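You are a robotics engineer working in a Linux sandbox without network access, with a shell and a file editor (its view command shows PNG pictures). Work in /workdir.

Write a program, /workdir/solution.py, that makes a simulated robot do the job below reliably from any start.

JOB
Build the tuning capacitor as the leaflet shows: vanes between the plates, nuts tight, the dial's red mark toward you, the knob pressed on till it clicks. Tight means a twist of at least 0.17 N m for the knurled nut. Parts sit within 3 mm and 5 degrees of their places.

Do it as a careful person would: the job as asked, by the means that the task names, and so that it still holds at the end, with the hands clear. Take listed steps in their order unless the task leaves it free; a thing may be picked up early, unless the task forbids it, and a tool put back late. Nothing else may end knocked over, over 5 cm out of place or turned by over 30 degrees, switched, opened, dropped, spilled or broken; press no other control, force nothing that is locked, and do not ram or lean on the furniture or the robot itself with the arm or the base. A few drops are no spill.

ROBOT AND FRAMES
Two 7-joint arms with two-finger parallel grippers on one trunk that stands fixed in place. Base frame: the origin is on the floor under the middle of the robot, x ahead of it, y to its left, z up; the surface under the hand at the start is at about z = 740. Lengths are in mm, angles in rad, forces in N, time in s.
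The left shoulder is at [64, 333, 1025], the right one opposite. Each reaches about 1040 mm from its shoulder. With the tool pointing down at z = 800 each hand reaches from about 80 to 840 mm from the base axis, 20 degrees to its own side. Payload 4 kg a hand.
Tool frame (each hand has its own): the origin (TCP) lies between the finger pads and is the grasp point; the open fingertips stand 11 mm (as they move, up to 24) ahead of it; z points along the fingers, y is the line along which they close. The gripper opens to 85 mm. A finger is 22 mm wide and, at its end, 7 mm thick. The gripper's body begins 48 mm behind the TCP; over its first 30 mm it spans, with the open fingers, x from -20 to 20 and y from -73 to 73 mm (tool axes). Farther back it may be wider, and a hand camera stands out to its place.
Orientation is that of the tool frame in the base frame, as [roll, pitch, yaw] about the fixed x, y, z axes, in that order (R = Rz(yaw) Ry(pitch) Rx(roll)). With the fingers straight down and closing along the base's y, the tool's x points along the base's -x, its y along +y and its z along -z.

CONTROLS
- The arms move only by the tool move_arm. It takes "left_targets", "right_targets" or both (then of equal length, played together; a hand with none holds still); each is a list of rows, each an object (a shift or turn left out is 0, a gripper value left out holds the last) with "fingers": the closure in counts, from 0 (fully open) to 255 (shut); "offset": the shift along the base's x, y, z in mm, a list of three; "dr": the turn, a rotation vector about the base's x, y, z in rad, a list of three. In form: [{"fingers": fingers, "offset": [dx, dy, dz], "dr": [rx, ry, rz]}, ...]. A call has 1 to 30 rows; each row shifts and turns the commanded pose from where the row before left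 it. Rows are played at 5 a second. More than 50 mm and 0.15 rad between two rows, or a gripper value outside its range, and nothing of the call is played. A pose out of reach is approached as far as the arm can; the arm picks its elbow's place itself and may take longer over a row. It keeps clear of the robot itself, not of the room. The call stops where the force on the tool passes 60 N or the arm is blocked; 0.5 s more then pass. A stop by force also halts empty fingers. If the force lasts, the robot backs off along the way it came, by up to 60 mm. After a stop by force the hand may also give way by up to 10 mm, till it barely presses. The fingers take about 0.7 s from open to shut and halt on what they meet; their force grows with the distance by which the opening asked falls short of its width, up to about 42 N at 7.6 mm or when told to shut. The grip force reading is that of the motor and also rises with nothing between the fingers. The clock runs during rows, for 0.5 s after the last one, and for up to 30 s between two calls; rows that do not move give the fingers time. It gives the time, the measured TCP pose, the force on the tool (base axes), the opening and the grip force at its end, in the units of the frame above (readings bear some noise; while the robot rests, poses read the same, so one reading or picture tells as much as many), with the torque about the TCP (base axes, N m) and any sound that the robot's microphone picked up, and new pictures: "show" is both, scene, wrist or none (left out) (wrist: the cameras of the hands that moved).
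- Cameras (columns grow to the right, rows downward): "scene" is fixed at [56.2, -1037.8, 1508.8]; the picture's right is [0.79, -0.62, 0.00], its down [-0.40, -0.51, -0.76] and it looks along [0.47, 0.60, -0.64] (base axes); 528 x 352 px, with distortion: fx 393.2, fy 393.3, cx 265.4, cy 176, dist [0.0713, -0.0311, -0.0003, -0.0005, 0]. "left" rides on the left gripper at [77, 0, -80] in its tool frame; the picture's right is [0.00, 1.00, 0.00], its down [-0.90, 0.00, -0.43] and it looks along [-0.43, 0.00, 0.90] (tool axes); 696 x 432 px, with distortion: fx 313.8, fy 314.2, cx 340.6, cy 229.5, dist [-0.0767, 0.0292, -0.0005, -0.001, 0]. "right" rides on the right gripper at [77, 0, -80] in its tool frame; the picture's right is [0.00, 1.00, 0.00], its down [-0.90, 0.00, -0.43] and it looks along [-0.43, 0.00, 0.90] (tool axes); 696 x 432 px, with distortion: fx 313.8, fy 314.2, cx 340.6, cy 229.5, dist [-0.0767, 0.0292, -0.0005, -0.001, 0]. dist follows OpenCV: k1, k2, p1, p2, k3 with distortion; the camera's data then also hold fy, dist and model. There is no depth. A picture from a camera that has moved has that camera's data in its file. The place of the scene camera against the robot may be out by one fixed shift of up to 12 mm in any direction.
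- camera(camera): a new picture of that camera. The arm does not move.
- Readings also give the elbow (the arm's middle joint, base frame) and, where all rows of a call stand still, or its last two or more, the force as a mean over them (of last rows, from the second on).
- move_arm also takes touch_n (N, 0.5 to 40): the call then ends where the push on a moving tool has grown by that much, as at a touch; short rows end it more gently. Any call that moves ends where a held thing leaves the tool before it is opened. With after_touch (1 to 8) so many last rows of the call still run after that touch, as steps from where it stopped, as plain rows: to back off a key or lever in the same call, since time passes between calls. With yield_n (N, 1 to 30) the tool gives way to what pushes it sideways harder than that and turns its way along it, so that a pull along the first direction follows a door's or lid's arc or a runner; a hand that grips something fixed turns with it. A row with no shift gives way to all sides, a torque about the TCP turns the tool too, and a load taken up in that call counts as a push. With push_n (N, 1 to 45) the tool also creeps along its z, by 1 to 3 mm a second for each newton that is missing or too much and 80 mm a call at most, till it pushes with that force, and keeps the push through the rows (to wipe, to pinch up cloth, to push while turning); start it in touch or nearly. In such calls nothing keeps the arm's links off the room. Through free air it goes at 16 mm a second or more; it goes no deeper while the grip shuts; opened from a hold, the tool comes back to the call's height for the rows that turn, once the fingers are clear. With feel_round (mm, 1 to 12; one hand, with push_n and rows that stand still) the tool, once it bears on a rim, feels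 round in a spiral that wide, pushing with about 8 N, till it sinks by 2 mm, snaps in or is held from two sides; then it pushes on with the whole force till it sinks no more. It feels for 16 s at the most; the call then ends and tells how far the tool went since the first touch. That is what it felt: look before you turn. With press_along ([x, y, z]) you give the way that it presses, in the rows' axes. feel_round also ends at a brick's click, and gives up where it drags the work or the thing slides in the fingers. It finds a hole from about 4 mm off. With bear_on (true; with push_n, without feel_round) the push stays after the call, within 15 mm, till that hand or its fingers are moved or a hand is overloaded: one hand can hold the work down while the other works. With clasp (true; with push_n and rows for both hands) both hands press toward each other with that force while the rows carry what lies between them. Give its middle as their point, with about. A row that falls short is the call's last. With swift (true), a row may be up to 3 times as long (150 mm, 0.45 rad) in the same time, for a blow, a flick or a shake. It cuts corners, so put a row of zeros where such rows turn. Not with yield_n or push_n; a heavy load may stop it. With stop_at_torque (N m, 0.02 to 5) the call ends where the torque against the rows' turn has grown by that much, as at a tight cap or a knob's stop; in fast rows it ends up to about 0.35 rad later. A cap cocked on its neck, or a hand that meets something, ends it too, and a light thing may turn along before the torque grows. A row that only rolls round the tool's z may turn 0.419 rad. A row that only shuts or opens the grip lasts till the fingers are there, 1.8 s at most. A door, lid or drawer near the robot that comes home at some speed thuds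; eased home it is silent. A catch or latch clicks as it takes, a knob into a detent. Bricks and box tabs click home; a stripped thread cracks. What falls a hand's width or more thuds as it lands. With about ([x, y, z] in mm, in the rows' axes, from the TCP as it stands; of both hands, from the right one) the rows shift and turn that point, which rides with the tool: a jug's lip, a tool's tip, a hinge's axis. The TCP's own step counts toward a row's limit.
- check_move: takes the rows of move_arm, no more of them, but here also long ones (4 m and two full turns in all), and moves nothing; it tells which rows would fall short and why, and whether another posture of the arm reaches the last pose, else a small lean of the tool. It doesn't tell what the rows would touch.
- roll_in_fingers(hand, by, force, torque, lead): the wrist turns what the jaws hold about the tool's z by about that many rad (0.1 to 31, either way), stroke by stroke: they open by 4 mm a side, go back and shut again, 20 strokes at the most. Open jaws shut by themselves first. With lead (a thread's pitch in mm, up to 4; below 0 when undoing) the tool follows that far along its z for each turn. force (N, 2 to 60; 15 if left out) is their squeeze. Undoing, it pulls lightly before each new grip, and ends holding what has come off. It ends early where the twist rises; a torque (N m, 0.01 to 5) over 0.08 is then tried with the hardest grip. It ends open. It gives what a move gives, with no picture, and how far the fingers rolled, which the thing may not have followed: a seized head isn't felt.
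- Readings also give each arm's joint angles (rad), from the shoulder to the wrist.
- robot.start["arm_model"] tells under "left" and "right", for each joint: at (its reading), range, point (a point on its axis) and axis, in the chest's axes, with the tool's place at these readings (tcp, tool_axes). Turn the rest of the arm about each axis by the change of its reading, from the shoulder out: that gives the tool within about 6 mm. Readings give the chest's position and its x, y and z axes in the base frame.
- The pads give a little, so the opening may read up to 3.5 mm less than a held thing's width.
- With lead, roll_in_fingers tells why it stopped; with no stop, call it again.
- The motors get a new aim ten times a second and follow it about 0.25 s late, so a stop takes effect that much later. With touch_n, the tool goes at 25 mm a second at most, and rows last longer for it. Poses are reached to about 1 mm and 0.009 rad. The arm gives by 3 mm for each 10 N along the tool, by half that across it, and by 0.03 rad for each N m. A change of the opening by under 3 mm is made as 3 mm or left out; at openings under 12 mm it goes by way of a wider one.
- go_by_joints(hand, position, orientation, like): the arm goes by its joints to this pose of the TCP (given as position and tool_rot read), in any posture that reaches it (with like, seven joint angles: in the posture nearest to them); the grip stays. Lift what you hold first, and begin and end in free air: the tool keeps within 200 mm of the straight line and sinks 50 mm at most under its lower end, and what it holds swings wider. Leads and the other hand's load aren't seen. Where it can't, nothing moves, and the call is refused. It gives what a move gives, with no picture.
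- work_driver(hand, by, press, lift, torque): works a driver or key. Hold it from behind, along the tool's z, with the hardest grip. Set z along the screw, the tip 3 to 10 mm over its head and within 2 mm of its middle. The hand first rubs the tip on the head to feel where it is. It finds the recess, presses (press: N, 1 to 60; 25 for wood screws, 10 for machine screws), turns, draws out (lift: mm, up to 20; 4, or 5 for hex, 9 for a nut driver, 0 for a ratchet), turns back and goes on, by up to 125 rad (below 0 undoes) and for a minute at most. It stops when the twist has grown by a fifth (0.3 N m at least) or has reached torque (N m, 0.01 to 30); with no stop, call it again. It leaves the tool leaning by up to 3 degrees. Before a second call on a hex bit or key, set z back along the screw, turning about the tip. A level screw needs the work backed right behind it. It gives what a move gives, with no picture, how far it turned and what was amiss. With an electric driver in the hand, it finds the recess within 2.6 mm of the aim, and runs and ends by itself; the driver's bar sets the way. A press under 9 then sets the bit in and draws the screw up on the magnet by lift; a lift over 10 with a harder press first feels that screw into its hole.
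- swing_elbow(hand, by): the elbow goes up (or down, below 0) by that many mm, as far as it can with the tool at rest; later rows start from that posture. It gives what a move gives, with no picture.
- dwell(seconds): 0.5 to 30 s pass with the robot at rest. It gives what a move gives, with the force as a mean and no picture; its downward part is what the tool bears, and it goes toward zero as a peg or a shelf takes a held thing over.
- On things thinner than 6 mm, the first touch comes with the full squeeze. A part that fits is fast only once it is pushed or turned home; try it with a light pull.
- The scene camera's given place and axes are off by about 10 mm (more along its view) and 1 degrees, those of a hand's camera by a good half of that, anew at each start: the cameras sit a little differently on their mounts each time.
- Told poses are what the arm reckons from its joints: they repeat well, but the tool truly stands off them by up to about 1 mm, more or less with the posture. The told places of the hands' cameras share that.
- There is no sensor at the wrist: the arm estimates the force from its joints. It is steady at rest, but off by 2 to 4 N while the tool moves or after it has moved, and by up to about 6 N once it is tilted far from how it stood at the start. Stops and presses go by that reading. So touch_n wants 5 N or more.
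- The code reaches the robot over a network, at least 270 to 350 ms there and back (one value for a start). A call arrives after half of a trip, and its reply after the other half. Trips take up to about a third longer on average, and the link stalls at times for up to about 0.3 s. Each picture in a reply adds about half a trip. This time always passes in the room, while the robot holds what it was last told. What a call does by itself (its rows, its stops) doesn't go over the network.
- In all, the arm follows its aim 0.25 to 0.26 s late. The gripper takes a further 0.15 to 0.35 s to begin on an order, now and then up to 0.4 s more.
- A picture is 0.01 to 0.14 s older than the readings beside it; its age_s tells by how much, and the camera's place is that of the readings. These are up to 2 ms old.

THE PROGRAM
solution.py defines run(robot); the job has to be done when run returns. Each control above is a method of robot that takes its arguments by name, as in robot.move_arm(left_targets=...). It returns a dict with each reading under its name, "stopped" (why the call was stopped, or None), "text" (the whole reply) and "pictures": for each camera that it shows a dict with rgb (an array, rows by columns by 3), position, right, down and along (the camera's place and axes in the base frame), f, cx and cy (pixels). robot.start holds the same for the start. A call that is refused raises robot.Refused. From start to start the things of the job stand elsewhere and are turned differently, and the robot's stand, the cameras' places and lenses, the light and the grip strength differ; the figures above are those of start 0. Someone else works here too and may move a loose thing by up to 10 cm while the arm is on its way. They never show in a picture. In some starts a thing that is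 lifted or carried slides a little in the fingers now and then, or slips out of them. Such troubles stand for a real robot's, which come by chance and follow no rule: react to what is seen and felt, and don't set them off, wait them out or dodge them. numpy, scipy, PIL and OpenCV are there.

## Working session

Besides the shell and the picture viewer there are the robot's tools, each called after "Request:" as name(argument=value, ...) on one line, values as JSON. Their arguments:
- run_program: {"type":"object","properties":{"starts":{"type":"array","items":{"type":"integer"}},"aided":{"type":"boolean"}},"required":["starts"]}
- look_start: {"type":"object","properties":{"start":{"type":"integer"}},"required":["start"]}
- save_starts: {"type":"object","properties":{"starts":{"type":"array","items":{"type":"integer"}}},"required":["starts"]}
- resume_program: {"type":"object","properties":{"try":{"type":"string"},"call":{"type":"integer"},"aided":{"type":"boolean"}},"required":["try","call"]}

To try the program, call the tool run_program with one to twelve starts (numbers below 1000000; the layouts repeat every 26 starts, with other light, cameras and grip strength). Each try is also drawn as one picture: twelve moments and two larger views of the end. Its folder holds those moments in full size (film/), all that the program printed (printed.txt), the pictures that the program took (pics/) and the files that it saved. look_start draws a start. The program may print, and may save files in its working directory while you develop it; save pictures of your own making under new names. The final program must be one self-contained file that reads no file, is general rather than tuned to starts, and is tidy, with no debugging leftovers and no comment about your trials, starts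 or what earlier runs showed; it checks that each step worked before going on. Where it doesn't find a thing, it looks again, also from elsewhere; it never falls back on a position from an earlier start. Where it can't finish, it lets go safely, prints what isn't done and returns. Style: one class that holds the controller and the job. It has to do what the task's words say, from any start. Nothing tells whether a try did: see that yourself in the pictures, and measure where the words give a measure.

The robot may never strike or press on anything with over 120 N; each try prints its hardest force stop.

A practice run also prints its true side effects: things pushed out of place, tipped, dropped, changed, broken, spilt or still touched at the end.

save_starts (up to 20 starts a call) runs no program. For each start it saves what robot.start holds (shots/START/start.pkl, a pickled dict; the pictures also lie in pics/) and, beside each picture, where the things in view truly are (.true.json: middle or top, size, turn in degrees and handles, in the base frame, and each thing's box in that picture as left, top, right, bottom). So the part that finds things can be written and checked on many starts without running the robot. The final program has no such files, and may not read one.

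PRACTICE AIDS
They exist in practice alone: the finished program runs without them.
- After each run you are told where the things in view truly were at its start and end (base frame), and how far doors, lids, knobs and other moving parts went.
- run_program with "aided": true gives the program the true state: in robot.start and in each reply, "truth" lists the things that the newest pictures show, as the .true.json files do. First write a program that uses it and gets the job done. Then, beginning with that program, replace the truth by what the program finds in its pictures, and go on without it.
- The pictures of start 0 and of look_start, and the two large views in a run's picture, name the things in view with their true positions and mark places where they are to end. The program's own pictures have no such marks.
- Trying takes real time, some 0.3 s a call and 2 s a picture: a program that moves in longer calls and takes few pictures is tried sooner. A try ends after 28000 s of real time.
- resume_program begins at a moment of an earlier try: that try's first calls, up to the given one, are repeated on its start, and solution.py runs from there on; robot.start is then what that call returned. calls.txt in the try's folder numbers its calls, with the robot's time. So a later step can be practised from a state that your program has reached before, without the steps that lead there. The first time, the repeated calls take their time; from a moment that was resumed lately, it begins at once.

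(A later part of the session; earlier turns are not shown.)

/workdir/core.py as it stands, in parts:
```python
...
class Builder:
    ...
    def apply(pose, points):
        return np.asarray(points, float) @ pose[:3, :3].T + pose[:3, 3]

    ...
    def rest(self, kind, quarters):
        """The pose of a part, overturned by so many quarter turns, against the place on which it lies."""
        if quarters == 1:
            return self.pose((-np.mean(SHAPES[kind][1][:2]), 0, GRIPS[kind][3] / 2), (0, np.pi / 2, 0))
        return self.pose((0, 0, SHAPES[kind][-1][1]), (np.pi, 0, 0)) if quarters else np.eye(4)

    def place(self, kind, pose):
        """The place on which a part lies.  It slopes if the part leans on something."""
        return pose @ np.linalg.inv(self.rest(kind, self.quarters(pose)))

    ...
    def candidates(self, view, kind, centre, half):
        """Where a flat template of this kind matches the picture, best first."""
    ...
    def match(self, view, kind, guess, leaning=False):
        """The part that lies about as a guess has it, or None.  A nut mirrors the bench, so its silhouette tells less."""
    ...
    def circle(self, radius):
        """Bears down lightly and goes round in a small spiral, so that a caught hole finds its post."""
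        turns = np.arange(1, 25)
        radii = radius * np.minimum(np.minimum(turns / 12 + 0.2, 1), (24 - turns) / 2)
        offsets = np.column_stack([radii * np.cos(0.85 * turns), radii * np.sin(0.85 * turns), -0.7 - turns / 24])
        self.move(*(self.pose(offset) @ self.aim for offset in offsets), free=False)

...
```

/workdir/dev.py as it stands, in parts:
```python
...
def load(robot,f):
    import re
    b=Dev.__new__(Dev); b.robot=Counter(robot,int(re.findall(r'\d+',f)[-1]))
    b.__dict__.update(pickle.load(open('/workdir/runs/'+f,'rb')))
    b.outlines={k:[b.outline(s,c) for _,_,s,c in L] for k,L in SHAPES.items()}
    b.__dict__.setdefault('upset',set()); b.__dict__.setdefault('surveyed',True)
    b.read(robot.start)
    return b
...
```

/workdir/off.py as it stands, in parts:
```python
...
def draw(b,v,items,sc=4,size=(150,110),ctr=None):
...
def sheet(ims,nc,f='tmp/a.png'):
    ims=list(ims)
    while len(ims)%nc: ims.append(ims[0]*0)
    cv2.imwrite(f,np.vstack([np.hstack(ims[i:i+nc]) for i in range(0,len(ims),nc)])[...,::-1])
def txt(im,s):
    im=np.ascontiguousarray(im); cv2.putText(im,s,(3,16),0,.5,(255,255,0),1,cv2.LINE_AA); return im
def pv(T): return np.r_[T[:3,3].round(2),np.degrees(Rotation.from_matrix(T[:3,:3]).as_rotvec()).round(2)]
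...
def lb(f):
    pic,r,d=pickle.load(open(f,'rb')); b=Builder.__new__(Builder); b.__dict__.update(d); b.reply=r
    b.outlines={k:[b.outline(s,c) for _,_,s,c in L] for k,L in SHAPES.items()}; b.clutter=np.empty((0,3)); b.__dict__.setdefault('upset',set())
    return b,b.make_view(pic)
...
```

```bash
cd /workdir && cat lg.py ed.py off.py t15.py; ls runs | tail -12; ls runs/023_start12 | head -30; python3 lg.py 023_start17 | grep -v 'lowered\|TOUCH' | sed -n '/FLIPPED/,$p' | cut -c1-260 | head -50
```

```text
import sys,re
def nums(s): return [float(x) for x in s.split()]
for d in sys.argv[1:]:
    print('=====',d); step=''
    for l in open(f'runs/{d}/log.txt'):
        l=l.rstrip(); br=[nums(x) for x in re.findall(r'\[([-\d\. ]+)\]',l)]
        show=True
        if '== step' in l: step=l.split('step')[1]; continue
        m=re.match(r'\[\d+ t\d+\] (.*)',l); t=m.group(1) if m else l
        if t.startswith('approach'): show='None' in t or (len(br)>1 and sum(abs(a-b) for a,b in zip(br[0][:2],br[1][:2]))>4) or float(t.split()[-3])<3
        elif t.startswith('take'): show='None' in t
        elif t.startswith('in hand'): q=float(t.split()[3]); show=q<0.65 or max(map(abs,br[0][:3]))>1.4
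        elif t.startswith('jig'): show=float(t.split()[1])<0.6 or max(map(abs,br[0][:2]))>1.2
        elif t.startswith('aligned'): show=max(map(abs,br[0][:2]))>0.9
        elif t.startswith('lowered'): show=prev.lstrip().startswith(('>','lowered'))
        elif t.startswith('seated'): show=float(t.split()[2])<0.65 or abs(br[0][2])>2.2
        elif t.startswith('survey'): show=not t.endswith('16 ()')
        elif t.startswith('calibrated'): show=float(t.split()[-1])>.4
        elif 'fingers rolled' in t and ('rose to' in t or t.lstrip().startswith('>  (')): show=False
        elif 'fingers rolled' in t: l=re.sub(r'the twist at the wrist rose to the torque asked for','TWIST',l).split(' F ')[0]
        elif t.startswith(('File','^','raise','try:','self.','super')) or l.startswith(' '): show=False
        prev=t
        if show: print(step,re.sub(r'(\.\d)\d',r'\1',l).replace('; the commanded pose is now the measured one','').replace('.0 ',' ').replace('.0]',']').replace('-0 ','0 ')[:190])
def sub(f,a,b,n=1):
    t=open(f).read(); assert a in t,(f,a); open(f,'w').write(t.replace(a,b,n))
def between(f,a,b,new):
    t=open(f).read(); i=t.index(a); j=t.index(b,i) if b else len(t); open(f,'w').write(t[:i]+new+t[j:])
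H,I,G,V,D,M,S,P,F,J=['src/'+x+'.py' for x in '00_head 05_init 10_geom 20_vision 30_detect 40_move 50_survey 60_pick 70_fit 80_job'.split()]
import pickle,numpy as np,cv2,glob,json
from core import *
import core
inv=np.linalg.inv
def mk(start=0,he=None):
    b=Builder.__new__(Builder); st=pickle.load(open(f'shots/{start}/start.pkl','rb'))
    T=np.eye(4); T[:3,:3]=Rotation.from_euler('xyz',st['right_tool_rot']).as_matrix(); T[:3,3]=st['right_position']
    b.told_mount=inv(T)@b.camera_pose(st['pictures']['right']); b.mount=b.told_mount.copy()
    if he is not None: b.mount=b.told_mount@b.pose(he[:3],he[3:])
    b.outlines={k:[b.outline(s,c) for _,_,s,c in L] for k,L in SHAPES.items()}
    b.bench=740.; b.st=st
    return b
def lv(b,f):
    pic,r=pickle.load(open(f,'rb')); return b.make_view(pic,r['right_gripper_width'])
def draw(b,v,items,sc=4,size=(150,110),ctr=None):
    px=[];ed=[]
    for kind,pose,*cov in items:
        rows=b.model_edges(v,kind,pose,cov[0] if cov else ())
        if len(rows)==0: continue
        px.append(b.edge_pixels(v,pose,rows)[0]); e=b.find_edges(v,pose,rows,2); ed.append(e.pixels[e.weight>.15])
    px=np.vstack(px) if px else np.array([[340,300.]]); ed=np.vstack(ed) if ed else px
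    c=(px.min(0)+px.max(0))/2 if ctr is None else np.array(ctr); o=np.round(c-np.array(size)/2)
    M=np.array([[sc,0,-o[0]*sc+(sc-1)/2],[0,sc,-o[1]*sc+(sc-1)/2]])
    im=cv2.warpAffine(((v.rgb/255)**.8*255).astype(np.uint8),M,(int(size[0]*sc),int(size[1]*sc)),flags=cv2.INTER_CUBIC)
    for P,col in((ed,(255,0,255)),(px,(0,255,0))):
        for p in P@M[:,:2].T+M[:,2]: cv2.circle(im,(int(p[0]*8),int(p[1]*8)),8,col,-1,cv2.LINE_AA,3)
    return im[::-1,::-1]
def sheet(ims,nc,f='tmp/a.png'):
    ims=list(ims)
    while len(ims)%nc: ims.append(ims[0]*0)
    cv2.imwrite(f,np.vstack([np.hstack(ims[i:i+nc]) for i in range(0,len(ims),nc)])[...,::-1])
def txt(im,s):
    im=np.ascontiguousarray(im); cv2.putText(im,s,(3,16),0,.5,(255,255,0),1,cv2.LINE_AA); return im
def pv(T): return np.r_[T[:3,3].round(2),np.degrees(Rotation.from_matrix(T[:3,:3]).as_rotvec()).round(2)]
np.set_printoptions(suppress=True,linewidth=200)
def lb(f):
    pic,r,d=pickle.load(open(f,'rb')); b=Builder.__new__(Builder); b.__dict__.update(d); b.reply=r
    b.outlines={k:[b.outline(s,c) for _,_,s,c in L] for k,L in SHAPES.items()}; b.clutter=np.empty((0,3)); b.__dict__.setdefault('upset',set())
    return b,b.make_view(pic)
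def full(v,g=.8): return np.ascontiguousarray(((v.rgb/255)**g*255).astype(np.uint8)[::-1,::-1])
from off import *
import sys
ims=[]
for a in sys.argv[1:]:
    f,k=a.split(':'); b,v=lb('runs/'+f+'.pkl'); b.upset={k}
    c=b.apply(v.tool@b.mount,(0,0,250))
    F=b.distinct(sorted(filter(None,[b.identify(v,k,p) for p in b.candidates(v,k,c,200)]),key=lambda p:-p.score))
    print(f,[(b.quarters(p.pose),round(p.score,2),pv(b.place(k,p.pose)).round(0).tolist()) for p in F])
    im=full(v)
    for p in F:
        rows=b.model_edges(v,k,p.pose); px=b.edge_pixels(v,p.pose,rows)[0]
        for q in px: cv2.circle(im,(int((695-q[0])*8),int((431-q[1])*8)),7,(0,255,0) if b.quarters(p.pose)==0 else (255,0,0),-1,cv2.LINE_AA,3)
    ims.append(im)
sheet(ims,2)
020_start8
020_start9
021_start0
022_start6
023_start1
023_start10
023_start12
023_start13
023_start15
023_start17
023_start19
023_start8
calls.txt
film
film.png
log.txt
pics
printed.txt
solution.py
state110.pkl
state131.pkl
state152.pkl
state173.pkl
state18.pkl
state194.pkl
state215.pkl
state260.pkl
state427.pkl
state47.pkl
state68.pkl
state89.pkl
v002.pkl
v004.pkl
v006.pkl
v008.pkl
v010.pkl
v012.pkl
v014.pkl
v016.pkl
v018.pkl
v020.pkl
v022.pkl
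 9 vane [273 t555] FLIPPED plate
 10 plate [282 t582] survey 4 () 6 ((plate 2 1.8 [357.6 -596.5 739.7 0 0 157.2]))
 10 plate [284 t592] tip over plate 2 [357.8 -596.5 739.5 0 0 157.2] -inf
 10 plate [289 t601] tipping place 19.4 [375 -589.7 739.7 0 0 65.8]
 10 plate [291 t611] set down plate [375 -589.7 739.7 0 0 65.8] [-0.8 -0.3 -0.2 -0.1 0 0.1]
 10 plate [295 t618] tip over plate 2 [376.4 -588.5 739.5 0 0 65.7] 20.0
 10 plate [303 t637] tipped [0 0.3 0.4 0 -0.1 0.1] (0.5 1.2 0.7 1.9 0.3 0.7 -2.4) (400.1 -121 1159.9)
 10 plate [308 t652] approach plate [385.4 -568.5 739.7 0 0 65.7] [382.1 -574.8 739.5 0 0 68.5] 1.6 32.5 0 6
 10 plate [315 t666] in hand plate 0.6 [0.1 0.1 -0.6 0.3 -0.2 -0]
 10 plate [330 t700] in hand plate 0.7 [0 -0.2 1.7 -3.3 0.3 0.1]
 10 plate [340 t728] PUT BACK plate
 10 plate [343 t737] set down plate [665 -409.7 739.7 0 0 -0.4] [0.5 -0.3 -1.2 -0.3 -0.1 -0.2]
 10 plate [369 t792] in hand plate 0.6 [-0.2 -0.4 3.3 -6.1 0.5 -0.3]
 10 plate [379 t821] PUT BACK plate
 10 plate [382 t830] set down plate [665 -409.7 739.7 0 0 0] [0 0.2 -1.8 -0.2 -0.1 -0]
 10 plate [408 t885] in hand plate 0.3 [-0.6 -1.4 1.8 -2.3 0.1 -0.8]
 10 plate [408 t885] PUT BACK plate
 10 plate [411 t895] set down plate [665 -409.7 739.7 0 0 -0] [0 -0.2 -0.3 -0.2 -0.1 0.1]
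 10 plate [437 t949] in hand plate 0.6 [0 -0.4 2.8 -5.1 0.1 -0]
 10 plate [447 t978] PUT BACK plate
 10 plate [450 t987] set down plate [665 -409.7 739.7 0 0 0.3] [0.2 -0.5 -0.9 0 -0.1 0.1]
 10 plate [461 t1006] in hand plate 0.6 [-0.7 -0.1 -0.2 0.9 1.9 0.1]
 10 plate [476 t1042] in hand plate 0.5 [-0.1 -0.4 3.4 -6.1 0.4 -0.2]
 10 plate [486 t1070] PUT BACK plate
 10 plate [489 t1080] set down plate [665 -409.7 739.7 0 0 0.2] [0.2 -0.3 -0.9 0 0 -0.1]
 10 plate [515 t1134] in hand plate 0.6 [-0.1 -0.4 3.1 -5.7 0.2 -0.1]
 10 plate [525 t1163] PUT BACK plate
 10 plate [528 t1172] set down plate [665 -409.7 739.7 0 0 0] [0.1 -0.2 -0.8 -0.2 -0.2 0]
 10 plate [554 t1226] in hand plate 0.6 [0 -0.4 2.9 -5.1 0.2 -0.2]
 10 plate [564 t1255] PUT BACK plate
 10 plate [567 t1264] set down plate [665 -409.7 739.7 0 0 0.1] [-0.2 0.2 -2 0 -0.2 -0.2]
 10 plate [578 t1283] in hand plate 0.6 [-0.1 0.7 -0.8 0.7 -0.9 0.1]
 10 plate [593 t1318] in hand plate 0.6 [0 -0.4 2.9 -5.3 0.3 0]
 10 plate [603 t1346] PUT BACK plate
 10 plate [606 t1355] set down plate [665 -409.7 739.7 0 0 -0.2] [0 0 -1.2 0.1 -0.1 -0.1]
 10 plate [632 t1409] in hand plate 0.6 [0 -0.4 3.4 -6.2 0.5 -0.1]
 10 plate [642 t1438] PUT BACK plate
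 10 plate [645 t1448] set down plate [665 -409.7 739.7 0 0 -0] [0.6 0.3 -1.5 0.3 -0.2 -0.1]
 10 plate [647 t1451] FAILED Traceback (most recent call last):
 10 plate RuntimeError: the plate could not be fitted
 10 plate 
```

View /workdir/start0/pics/000_scene.png

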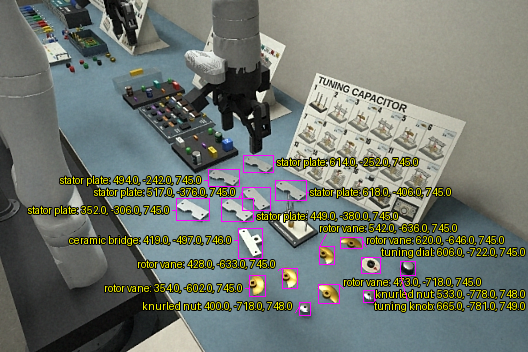

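```bash
cd /workdir && ls runs/023_start17/v2[89]*.pkl runs/023_start17/v3[01]*.pkl; python3 lg.py 023_start12 | grep -v 'lowered\|TOUCH' | sed -n '/FLIPPED/,$p' | cut -c1-200 | head -12; cat > t19.py <<'E'
from off import *
import sys
ims=[]
for a in sys.argv[1:]:
    b,v=lb('runs/'+a+'.pkl'); k='plate'
    c=b.apply(v.tool@b.mount,(0,0,160))
    best={}
    for p in b.candidates(v,k,c,100):
        for q in (0,2):
            m=b.match(v,k,p@b.rest(k,q))
            if m and (q not in best or m.score>best[q].score): best[q]=m
    print(a,{q:(round(m.score,2),pv(b.place(k,m.pose)).round(1).tolist()) for q,m in best.items()})
    for q in (0,2):
        if q in best: ims.append(txt(draw(b,v,[(k,best[q].pose)],2,(260,180)),a+' q%d %.2f'%(q,best[q].score)))
        else: ims.append(np.zeros((360,520,3),np.uint8))
sheet(ims,2)
E
python3 t19.py 023_start17/v295 023_start17/v308 023_start12/v294
```

```text
runs/023_start17/v280.pkl
runs/023_start17/v282.pkl
runs/023_start17/v284.pkl
runs/023_start17/v295.pkl
runs/023_start17/v308.pkl
runs/023_start17/v315.pkl
runs/023_start17/v318.pkl
 9 vane [260 t504] FLIPPED plate
 10 plate [268 t526] survey 4 () 6 ((plate 2 1.8 [473.2 -277.4 739.8 0 0 -11.4]))
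 10 plate [270 t535] tip over plate 2 [474.2 -279.7 739.5 0 0 -11.4] -inf
 10 plate [275 t545] tipping place 15.3 [465.2 -319.3 739.9 0 0 -103]
 10 plate [277 t557] set down plate [465.2 -319.3 739.9 0 0 -103] [0 -0.2 0 -0.1 0 0.1]
 10 plate [281 t568] tip over plate 2 [465.1 -319.3 739.7 0 0 -103.1] 15.2
 10 plate [289 t588] tipped [-0.9 -0.1 0.1 0.1 0.1 -0] (-1.3 1.4 -0.9 1.9 0.1 0.6 1.9) (131.1 -741.9 1075.0)
 10 plate [294 t603] approach plate [460.1 -340.7 739.9 0 0 -103.1] [461.1 -333 739.5 0 0 -106.2] 1.6 50 0 6
 10 plate [301 t618] in hand plate 0.6 [-0.3 -0.4 -0.9 -1.7 2.4 -0.1]
 10 plate [316 t652] in hand plate 0.6 [-0.1 0.3 4.1 7.4 -0.5 0.5]
 10 plate [318 t655] aligned [-0.9 0.3 -2 0 0.3 -0.1]
 10 plate [324 t673] in hand plate 0.1 [0 -0.3 0 1.3 -0.8 0.2]
023_start17/v295 {2: (1.76, [376.4, -588.6, 739.6, 0.0, 0.0, 65.7])}
023_start17/v308 {0: (1.89, [382.1, -574.8, 739.5, -0.0, -0.0, -111.5])}
023_start12/v294 {0: (1.86, [461.1, -333.1, 739.5, 0.0, 0.0, 73.8])}
```

View /workdir/tmp/a.png

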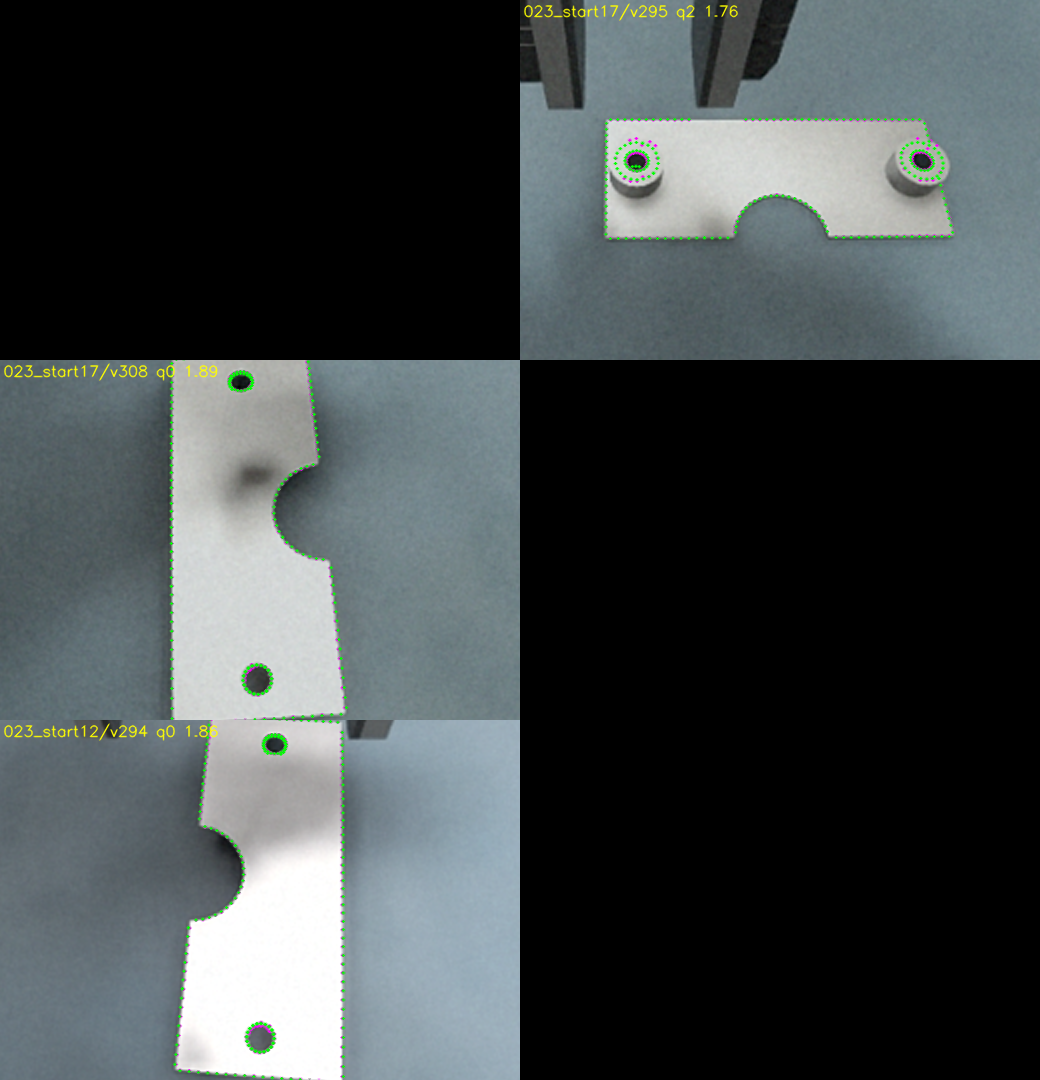

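```bash
cd /workdir && for s in 1 15; do python3 lg.py 023_start$s | grep -v 'lowered\|TOUCH' | cut -c1-210 | head -60; done
```

```text
===== 023_start1
 8 plate [222 t408] tipping place 11.5 [494.8 -369.9 739.3 0 0 -109.8]
 8 plate [239 t478] FLIPPED vane
 9 vane [247 t498] survey 4 () 7 ()
 10 plate [296 t593] tipping place 16 [404.8 -579.9 739.3 0 0 69.3]
 10 plate [313 t632] FLIPPED bridge
 11 bridge [322 t658] survey 4 () 5 ()
 11 bridge [324 t669] tip over bridge 2 [391.8 -617.3 739.5 0 0 160.9] -inf
 11 bridge [326 t675] tip over bridge 2 [391.9 -617.1 739.5 0 0 160.8] -inf
 11 bridge [331 t685] tipping place 19.2 [374.8 -639.9 739.3 0 0 -119.2]
 11 bridge [333 t697] set down bridge [374.8 -639.9 739.3 0 0 -119.2] [0.1 0 -0.5 -0.1 0 0]
 11 bridge [337 t703] tip over bridge 2 [374.1 -639.8 739.3 0 0 -119.2] 20.2
 11 bridge [346 t728] tipped [1 0.2 -0.2 0.2 0 0.2] (0.5 1.4 0.9 1.8 0 0.7 -2.1) (412.9 -105 1068.2)
 11 bridge [351 t742] approach bridge [384.8 -620.6 739.3 0 0 -119.2] None None 43.2 0 5
 12 nut [386 t806] aligned [0.9 0.1 0.3 0 0 0]
 12 nut [415 t1077] FLIPPED nut
 13 nut [423 t1101] survey 4 () 3 ((nut 1 1.5 [503.5 -846.8 739.3 0 0 -43.4]))
 13 nut [425 t1112] tip over nut 1 [504.1 -847.3 739.5 0 0 -41.1] -inf
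 13 nut [430 t1124] tipping place 13.9 [404.8 -759.9 739.3 0 0 -126]
 13 nut [432 t1133] set down nut [404.8 -759.9 739.3 0 0 -126] [0 -0.2 -0.5 0 0 -0.2]
 13 nut [436 t1144] tip over nut 1 [405.9 -758.9 739.4 0 0 -126.8] 12.8
 13 nut [445 t1170] tipped [0.1 0.2 0.6 0 0 0] (0 1.2 0.9 1.5 -0.1 0.7 -1.6) (459 -317 1157.1)
 13 nut [450 t1184] approach nut [405.9 -758.9 739.3 0 0 -126.8] [409.4 -757.8 751.3 -49.8 79.6 49.8] 1.4 50 0 3
 13 nut [450 t1184] tip over nut 1 [414.1 -748.1 739.3 0 0 64.1] -26.4
 13 nut [452 t1193] approach nut [409.4 -757.8 751.3 -49.8 79.6 49.8] [413.6 -748.5 739.3 0 0 64.1] 1.8 50 0 3
 14 dial [514 t1511] FLIPPED knob
 15 knob [522 t1537] survey 4 () 1 ()
 15 knob [531 t1567] in hand knob 0.6 [0.4 -0.7 0 0 0 0]
 15 knob [534 t1571] in hand knob 0.6 [0 0 0 -0.1 -0.1 -0]
 15 knob [538 t1577] in hand knob 0.5 [0 0 0 0 0 0]
 15 knob [545 t1590]    >  (heard: snap) F (-9.2 3.5 25.8) w 0 at [524.8 -520.1 133.4]
 15 knob [545 t1590] pressed 26 133.4 (-9.2 3.5 25.8)
===== 023_start15
 0 plate [35 t84] set down bridge [665.8 -410.5 739.6 0 0 4.7] [-0.3 -0.7 -3.6 0.1 0.1 0.1]
 6 plate [172 t337] in hand plate 0.6 [0.2 -0.3 -0.6 -0.9 -0.3 -0.1]
 6 plate [175 t341] in hand plate 0.7 [-0.1 -0.3 -1.5 -2.8 -0.1 0.1]
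 9 vane [254 t484] tipping place 14.3 [435.8 -230.5 739.6 0 0 -89.7]
 9 vane [271 t526] FLIPPED plate
 10 plate [279 t549] survey 4 () 6 ((plate 2 1.8 [439.7 -183.2 739.6 0 0 -1]))
 10 plate [281 t559] tip over plate 2 [439.9 -183 739.6 0 0 -1.1] -inf
 10 plate [286 t568] tipping place 14.9 [435.8 -200.5 739.6 0 0 -85.5]
 10 plate [288 t578] set down plate [435.8 -200.5 739.6 0 0 -85.5] [-0.5 -0.4 -0.3 0.1 -0.1 0.3]
 10 plate [292 t589] tip over plate 2 [436 -201.2 739.4 0 0 -85.3] 14.5
 10 plate [300 t608] tipped [-0.3 0 0 0.2 0.1 0.2] (-1.1 1.5 -1 1.9 0.3 0.7 1.8) (236.1 -711 1054.1)
 10 plate [305 t622] approach plate [437.8 -223.1 739.6 0 0 -85.3] [435.8 -216.9 738.5 -1.2 0.1 -88.5] 1.4 46.4 0 6
 10 plate [312 t639] set down plate [425.8 -210.5 739.6 0 0 -88.5] [0.3 -0.4 0.4 0.1 0 -0.1]
 10 plate [322 t658]    > stopped in row 8: the held thing left the tool (heard: thud) F (-0.1 0.1 0.9) w 0 at [435.6 -281.5 152.1]
 10 plate [322 t658] LOST the part slipped out of the fingers
 10 plate [330 t682] survey 4 () 6 ()
 11 bridge [382 t780] FLIPPED nut
 12 nut [390 t803] survey 4 () 4 ()
 13 nut [461 t1347] tipping place 14.3 [405.8 -590.5 739.6 0 0 68.3]
 13 nut [478 t1403] FLIPPED dial
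 14 dial [487 t1432] survey 4 () 2 ((dial 2 1.9 [389.4 -610.3 739.7 0 0 0]))
 14 dial [489 t1443] tip over dial 2 [389.5 -610.2 740.2 0 0 0] -19.7
 14 dial [494 t1452] tipping place 11.3 [345.8 -590.5 739.6 0 0 -117]
 14 dial [496 t1494] set down dial [345.8 -590.5 739.6 0 0 -117] [-0.9 -0.5 -0.4 -0.3 -0.2 -0.1]
 14 dial [501 t1507] tip over dial 2 [344.7 -590.3 740.2 0 0 -117] 12.0
 14 dial [509 t1527] tipped [-0.2 -0.1 0.5 0 0.1 0.1] (0.6 1.4 0.9 1.8 0 0.8 -2.1) (397.9 -84.9 1078.0)
 14 dial [547 t1612] FLIPPED knob
 15 knob [555 t1640] survey 4 () 1 ((knob 2 1.8 [606.7 -785.9 739.6 0 0 0]))
 15 knob [557 t1651] tip over knob 2 [607 -786.2 739.7 0 0 0] -inf
 15 knob [562 t1661] tipping place 27.4 [495.8 -680.5 739.6 0 0 36.4]
 15 knob [564 t1669] set down knob [495.8 -680.5 739.6 0 0 36.4] [-0.2 -0.3 -0.3 0.1 0.1 -0.2]
 15 knob [568 t1676] approach knob [495.8 -680.5 758.1 170.9 56.2 0] None None 50 0 0
 15 knob [576 t1710] survey 4 () 1 ((knob 2 1.8 [496.8 -681.1 739.6 0 0 0]))
 15 knob [578 t1721] tip over knob 2 [496.6 -680.4 739.7 0 0 0] 27.7
 15 knob [587 t1746] tipped [-0.1 0.5 -0.2 0.2 0.2 -0] (-1.3 1.1 -0.4 1.4 -0.4 0.8 2.0) (121 -700.9 1214.1)
 15 knob [591 t1754] approach knob [488.7 -686.3 753.6 -28.5 86.6 28.5] None None 50 0 0
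 15 knob [599 t1788] survey 4 () 1 ((knob 1 1.6 [489.7 -687.1 739.6 0 0 36.9]))
 15 knob [601 t1799] tip over knob 1 [490 -687.2 739.7 0 0 36.3] 21.1
 15 knob [610 t1826] tipped [1.5 0.1 -0.8 0 0 0] (-1.4 1.1 -0.6 1.4 -0.2 0.8 1.9) (89 -714 1195.0)
 15 knob [614 t1835] approach knob [490 -687.2 739.6 0 0 36.3] [477.8 -696.3 739.9 0 0 36.3] 1.6 50 0 1
 15 knob [620 t1851]    > stopped in row 13: the held thing left the tool (heard: thud) F (0 -2.3 0.3) w 0 at [490.9 -633.4 151.8]
 15 knob [620 t1851] LOST the part slipped out of the fingers
 15 knob [628 t1882] survey 4 () 1 ()
 15 knob [637 t1915] in hand knob 0.5 [0 -1 0 -0.2 0 -0]
 15 knob [640 t1919] in hand knob 0.5 [0 0 0 0 0 0]
 15 knob [644 t1926] in hand knob 0.5 [0 0.1 0 0 0 0]
 15 knob [651 t1938]    >  (heard: snap) F (-6.7 1.3 25.0) w 0 at [525.9 -471 134.4]
 15 knob [651 t1938] pressed 26 134.4 (-6.7 1.3 25.0)
```

View /workdir/runs/023_start15/film.png

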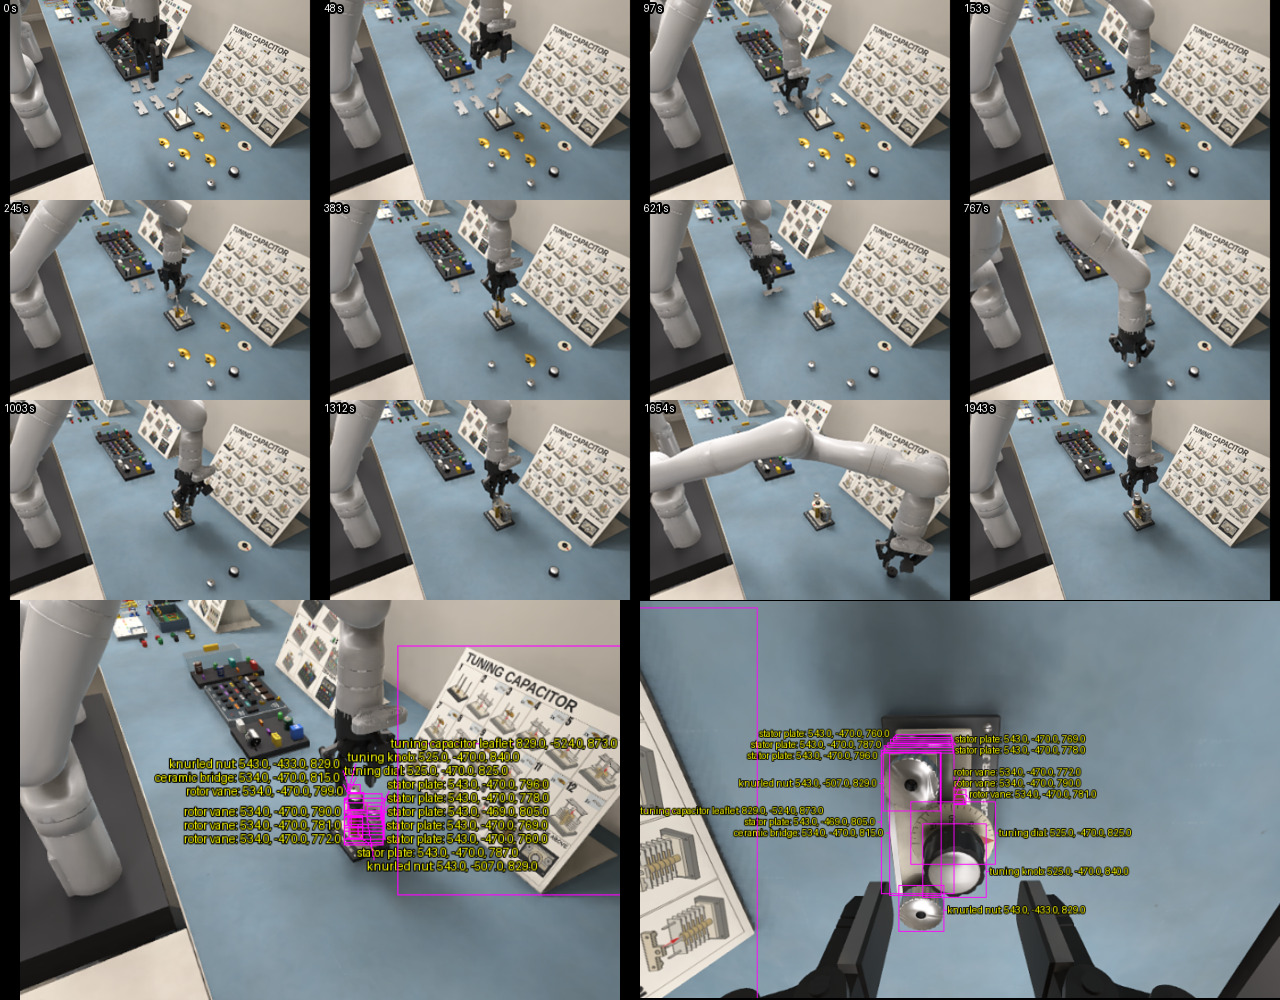

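```bash
cd /workdir && cat runs/023_start15/printed.txt | cut -c1-600 | tail -8; cat > t20.py <<'E'
from off import *
import sys
ims=[]
for f,st in (('023_start15/v279','023_start15/state'),('023_start1/v247','023_start1/state')):
    d=f.split('/')[0]
    fs=sorted(glob.glob('runs/'+d+'/state*.pkl'),key=lambda s:int(s.split('state')[-1][:-4]))
    S=pickle.load(open(fs[9],'rb')); C=S['clutter']; print(fs[9],len(C),S['jig'][:3,3])
    im=np.zeros((600,700,3),np.uint8)+40
    def px(p): return int(350-(p[1]+300)/2),int(550-(p[0]-0)/2)
    for p in C:
        h=p[2]-740; cv2.circle(im,px(p),1,(int(min(255,h*2)),int(255-min(255,h*2)),0),-1)
    cv2.circle(im,px(S['jig'][:3,3]),10,(255,255,255),1)
    for y in range(-900,400,100): cv2.putText(im,str(y),(px((0,y))[0]-10,590),0,.35,(255,255,255)); cv2.line(im,px((0,y)),px((1100,y)),(70,70,70))
    for x in range(0,1100,100): cv2.putText(im,str(x),(2,px((x,0))[1]),0,.35,(255,255,255)); cv2.line(im,px((x,400)),px((x,-1000)),(70,70,70))
    ims.append(im)
sheet(ims,2)
E
python3 t20.py; python3 - <<'E'
import json,glob
for f in glob.glob('/workdir/shots/15/pics/*.true.json')+glob.glob('/workdir/shots/15/*.true.json'):
    d=json.load(open(f)); 
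    print(f, len(d))
    for t in (d if isinstance(d,list) else d.get('things',[])):
        if 'plate' not in str(t) and 'vane' not in str(t): print('   ',str(t)[:200])
E
```

```text
DONE 654
runs/023_start15/state226.pkl 33903 [ 525.89251672 -470.52956135  739.68317203]
runs/023_start1/state239.pkl 34646 [ 524.81279822 -519.92921074  739.36765874]
/workdir/shots/15/pics/000_scene.true.json 2
    {'name': 'ceramic bridge', 'centre': [636.0, -473.0, 746.0], 'size': [92.0, 41.0, 11.0], 'yaw': -85.0, 'tilt': 0, 'foot_top_z': [740.0, 751.0], 'box': [324, 179, 357, 206]}
    {'name': 'tuning dial', 'centre': [665.0, -693.0, 745.0], 'size': [44.0, 44.0, 9.0], 'yaw': -3.0, 'tilt': 0, 'foot_top_z': [740.0, 749.0], 'box': [401, 248, 425, 267]}
    {'name': 'knurled nut', 'centre': [473.0, -760.0, 748.0], 'size': [24.0, 24.0, 16.0], 'yaw': -155.0, 'tilt': 0, 'foot_top_z': [740.0, 756.0], 'box': [346, 314, 362, 330]}
    {'name': 'knurled nut', 'centre': [401.0, -650.0, 748.0], 'size': [24.0, 24.0, 16.0], 'yaw': 83.0, 'tilt': 0, 'foot_top_z': [740.0, 756.0], 'box': [277, 283, 291, 297]}
    {'name': 'tuning knob', 'centre': [560.0, -759.0, 749.0], 'size': [28.0, 28.0, 18.0], 'yaw': 123.0, 'tilt': 0, 'foot_top_z': [740.0, 758.0], 'box': [384, 292, 404, 313]}
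/workdir/shots/15/pics/000_right.true.json 2
    {'name': 'ceramic bridge', 'centre': [636.0, -473.0, 746.0], 'size': [92.0, 41.0, 11.0], 'yaw': -85.0, 'tilt': 0, 'foot_top_z': [740.0, 751.0], 'box': [361, 310, 421, 335]}
    {'name': 'tuning dial', 'centre': [665.0, -693.0, 745.0], 'size': [44.0, 44.0, 9.0], 'yaw': -3.0, 'tilt': 0, 'foot_top_z': [740.0, 749.0], 'box': [239, 322, 266, 344]}
    {'name': 'knurled nut', 'centre': [473.0, -760.0, 748.0], 'size': [24.0, 24.0, 16.0], 'yaw': -155.0, 'tilt': 0, 'foot_top_z': [740.0, 756.0], 'box': [171, 219, 192, 238]}
    {'name': 'knurled nut', 'centre': [401.0, -650.0, 748.0], 'size': [24.0, 24.0, 16.0], 'yaw': 83.0, 'tilt': 0, 'foot_top_z': [740.0, 756.0], 'box': [246, 163, 268, 184]}
    {'name': 'tuning knob', 'centre': [560.0, -759.0, 749.0], 'size': [28.0, 28.0, 18.0], 'yaw': 123.0, 'tilt': 0, 'foot_top_z': [740.0, 758.0], 'box': [184, 270, 209, 294]}
/workdir/shots/15/pics/000_left.true.json 2
    {'name': 'ceramic bridge', 'centre': [636.0, -473.0, 746.0], 'size': [92.0, 41.0, 11.0], 'yaw': -85.0, 'tilt': 0, 'foot_top_z': [740.0, 751.0], 'box': [2, 201, 73, 233]}
    {'name': 'tuning dial', 'centre': [665.0, -693.0, 745.0], 'size': [44.0, 44.0, 9.0], 'yaw': -3.0, 'tilt': 0, 'foot_top_z': [740.0, 749.0]}
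    {'name': 'knurled nut', 'centre': [473.0, -760.0, 748.0], 'size': [24.0, 24.0, 16.0], 'yaw': -155.0, 'tilt': 0, 'foot_top_z': [740.0, 756.0]}
    {'name': 'knurled nut', 'centre': [401.0, -650.0, 748.0], 'size': [24.0, 24.0, 16.0], 'yaw': 83.0, 'tilt': 0, 'foot_top_z': [740.0, 756.0]}
    {'name': 'tuning knob', 'centre': [560.0, -759.0, 749.0], 'size': [28.0, 28.0, 18.0], 'yaw': 123.0, 'tilt': 0, 'foot_top_z': [740.0, 758.0]}
```

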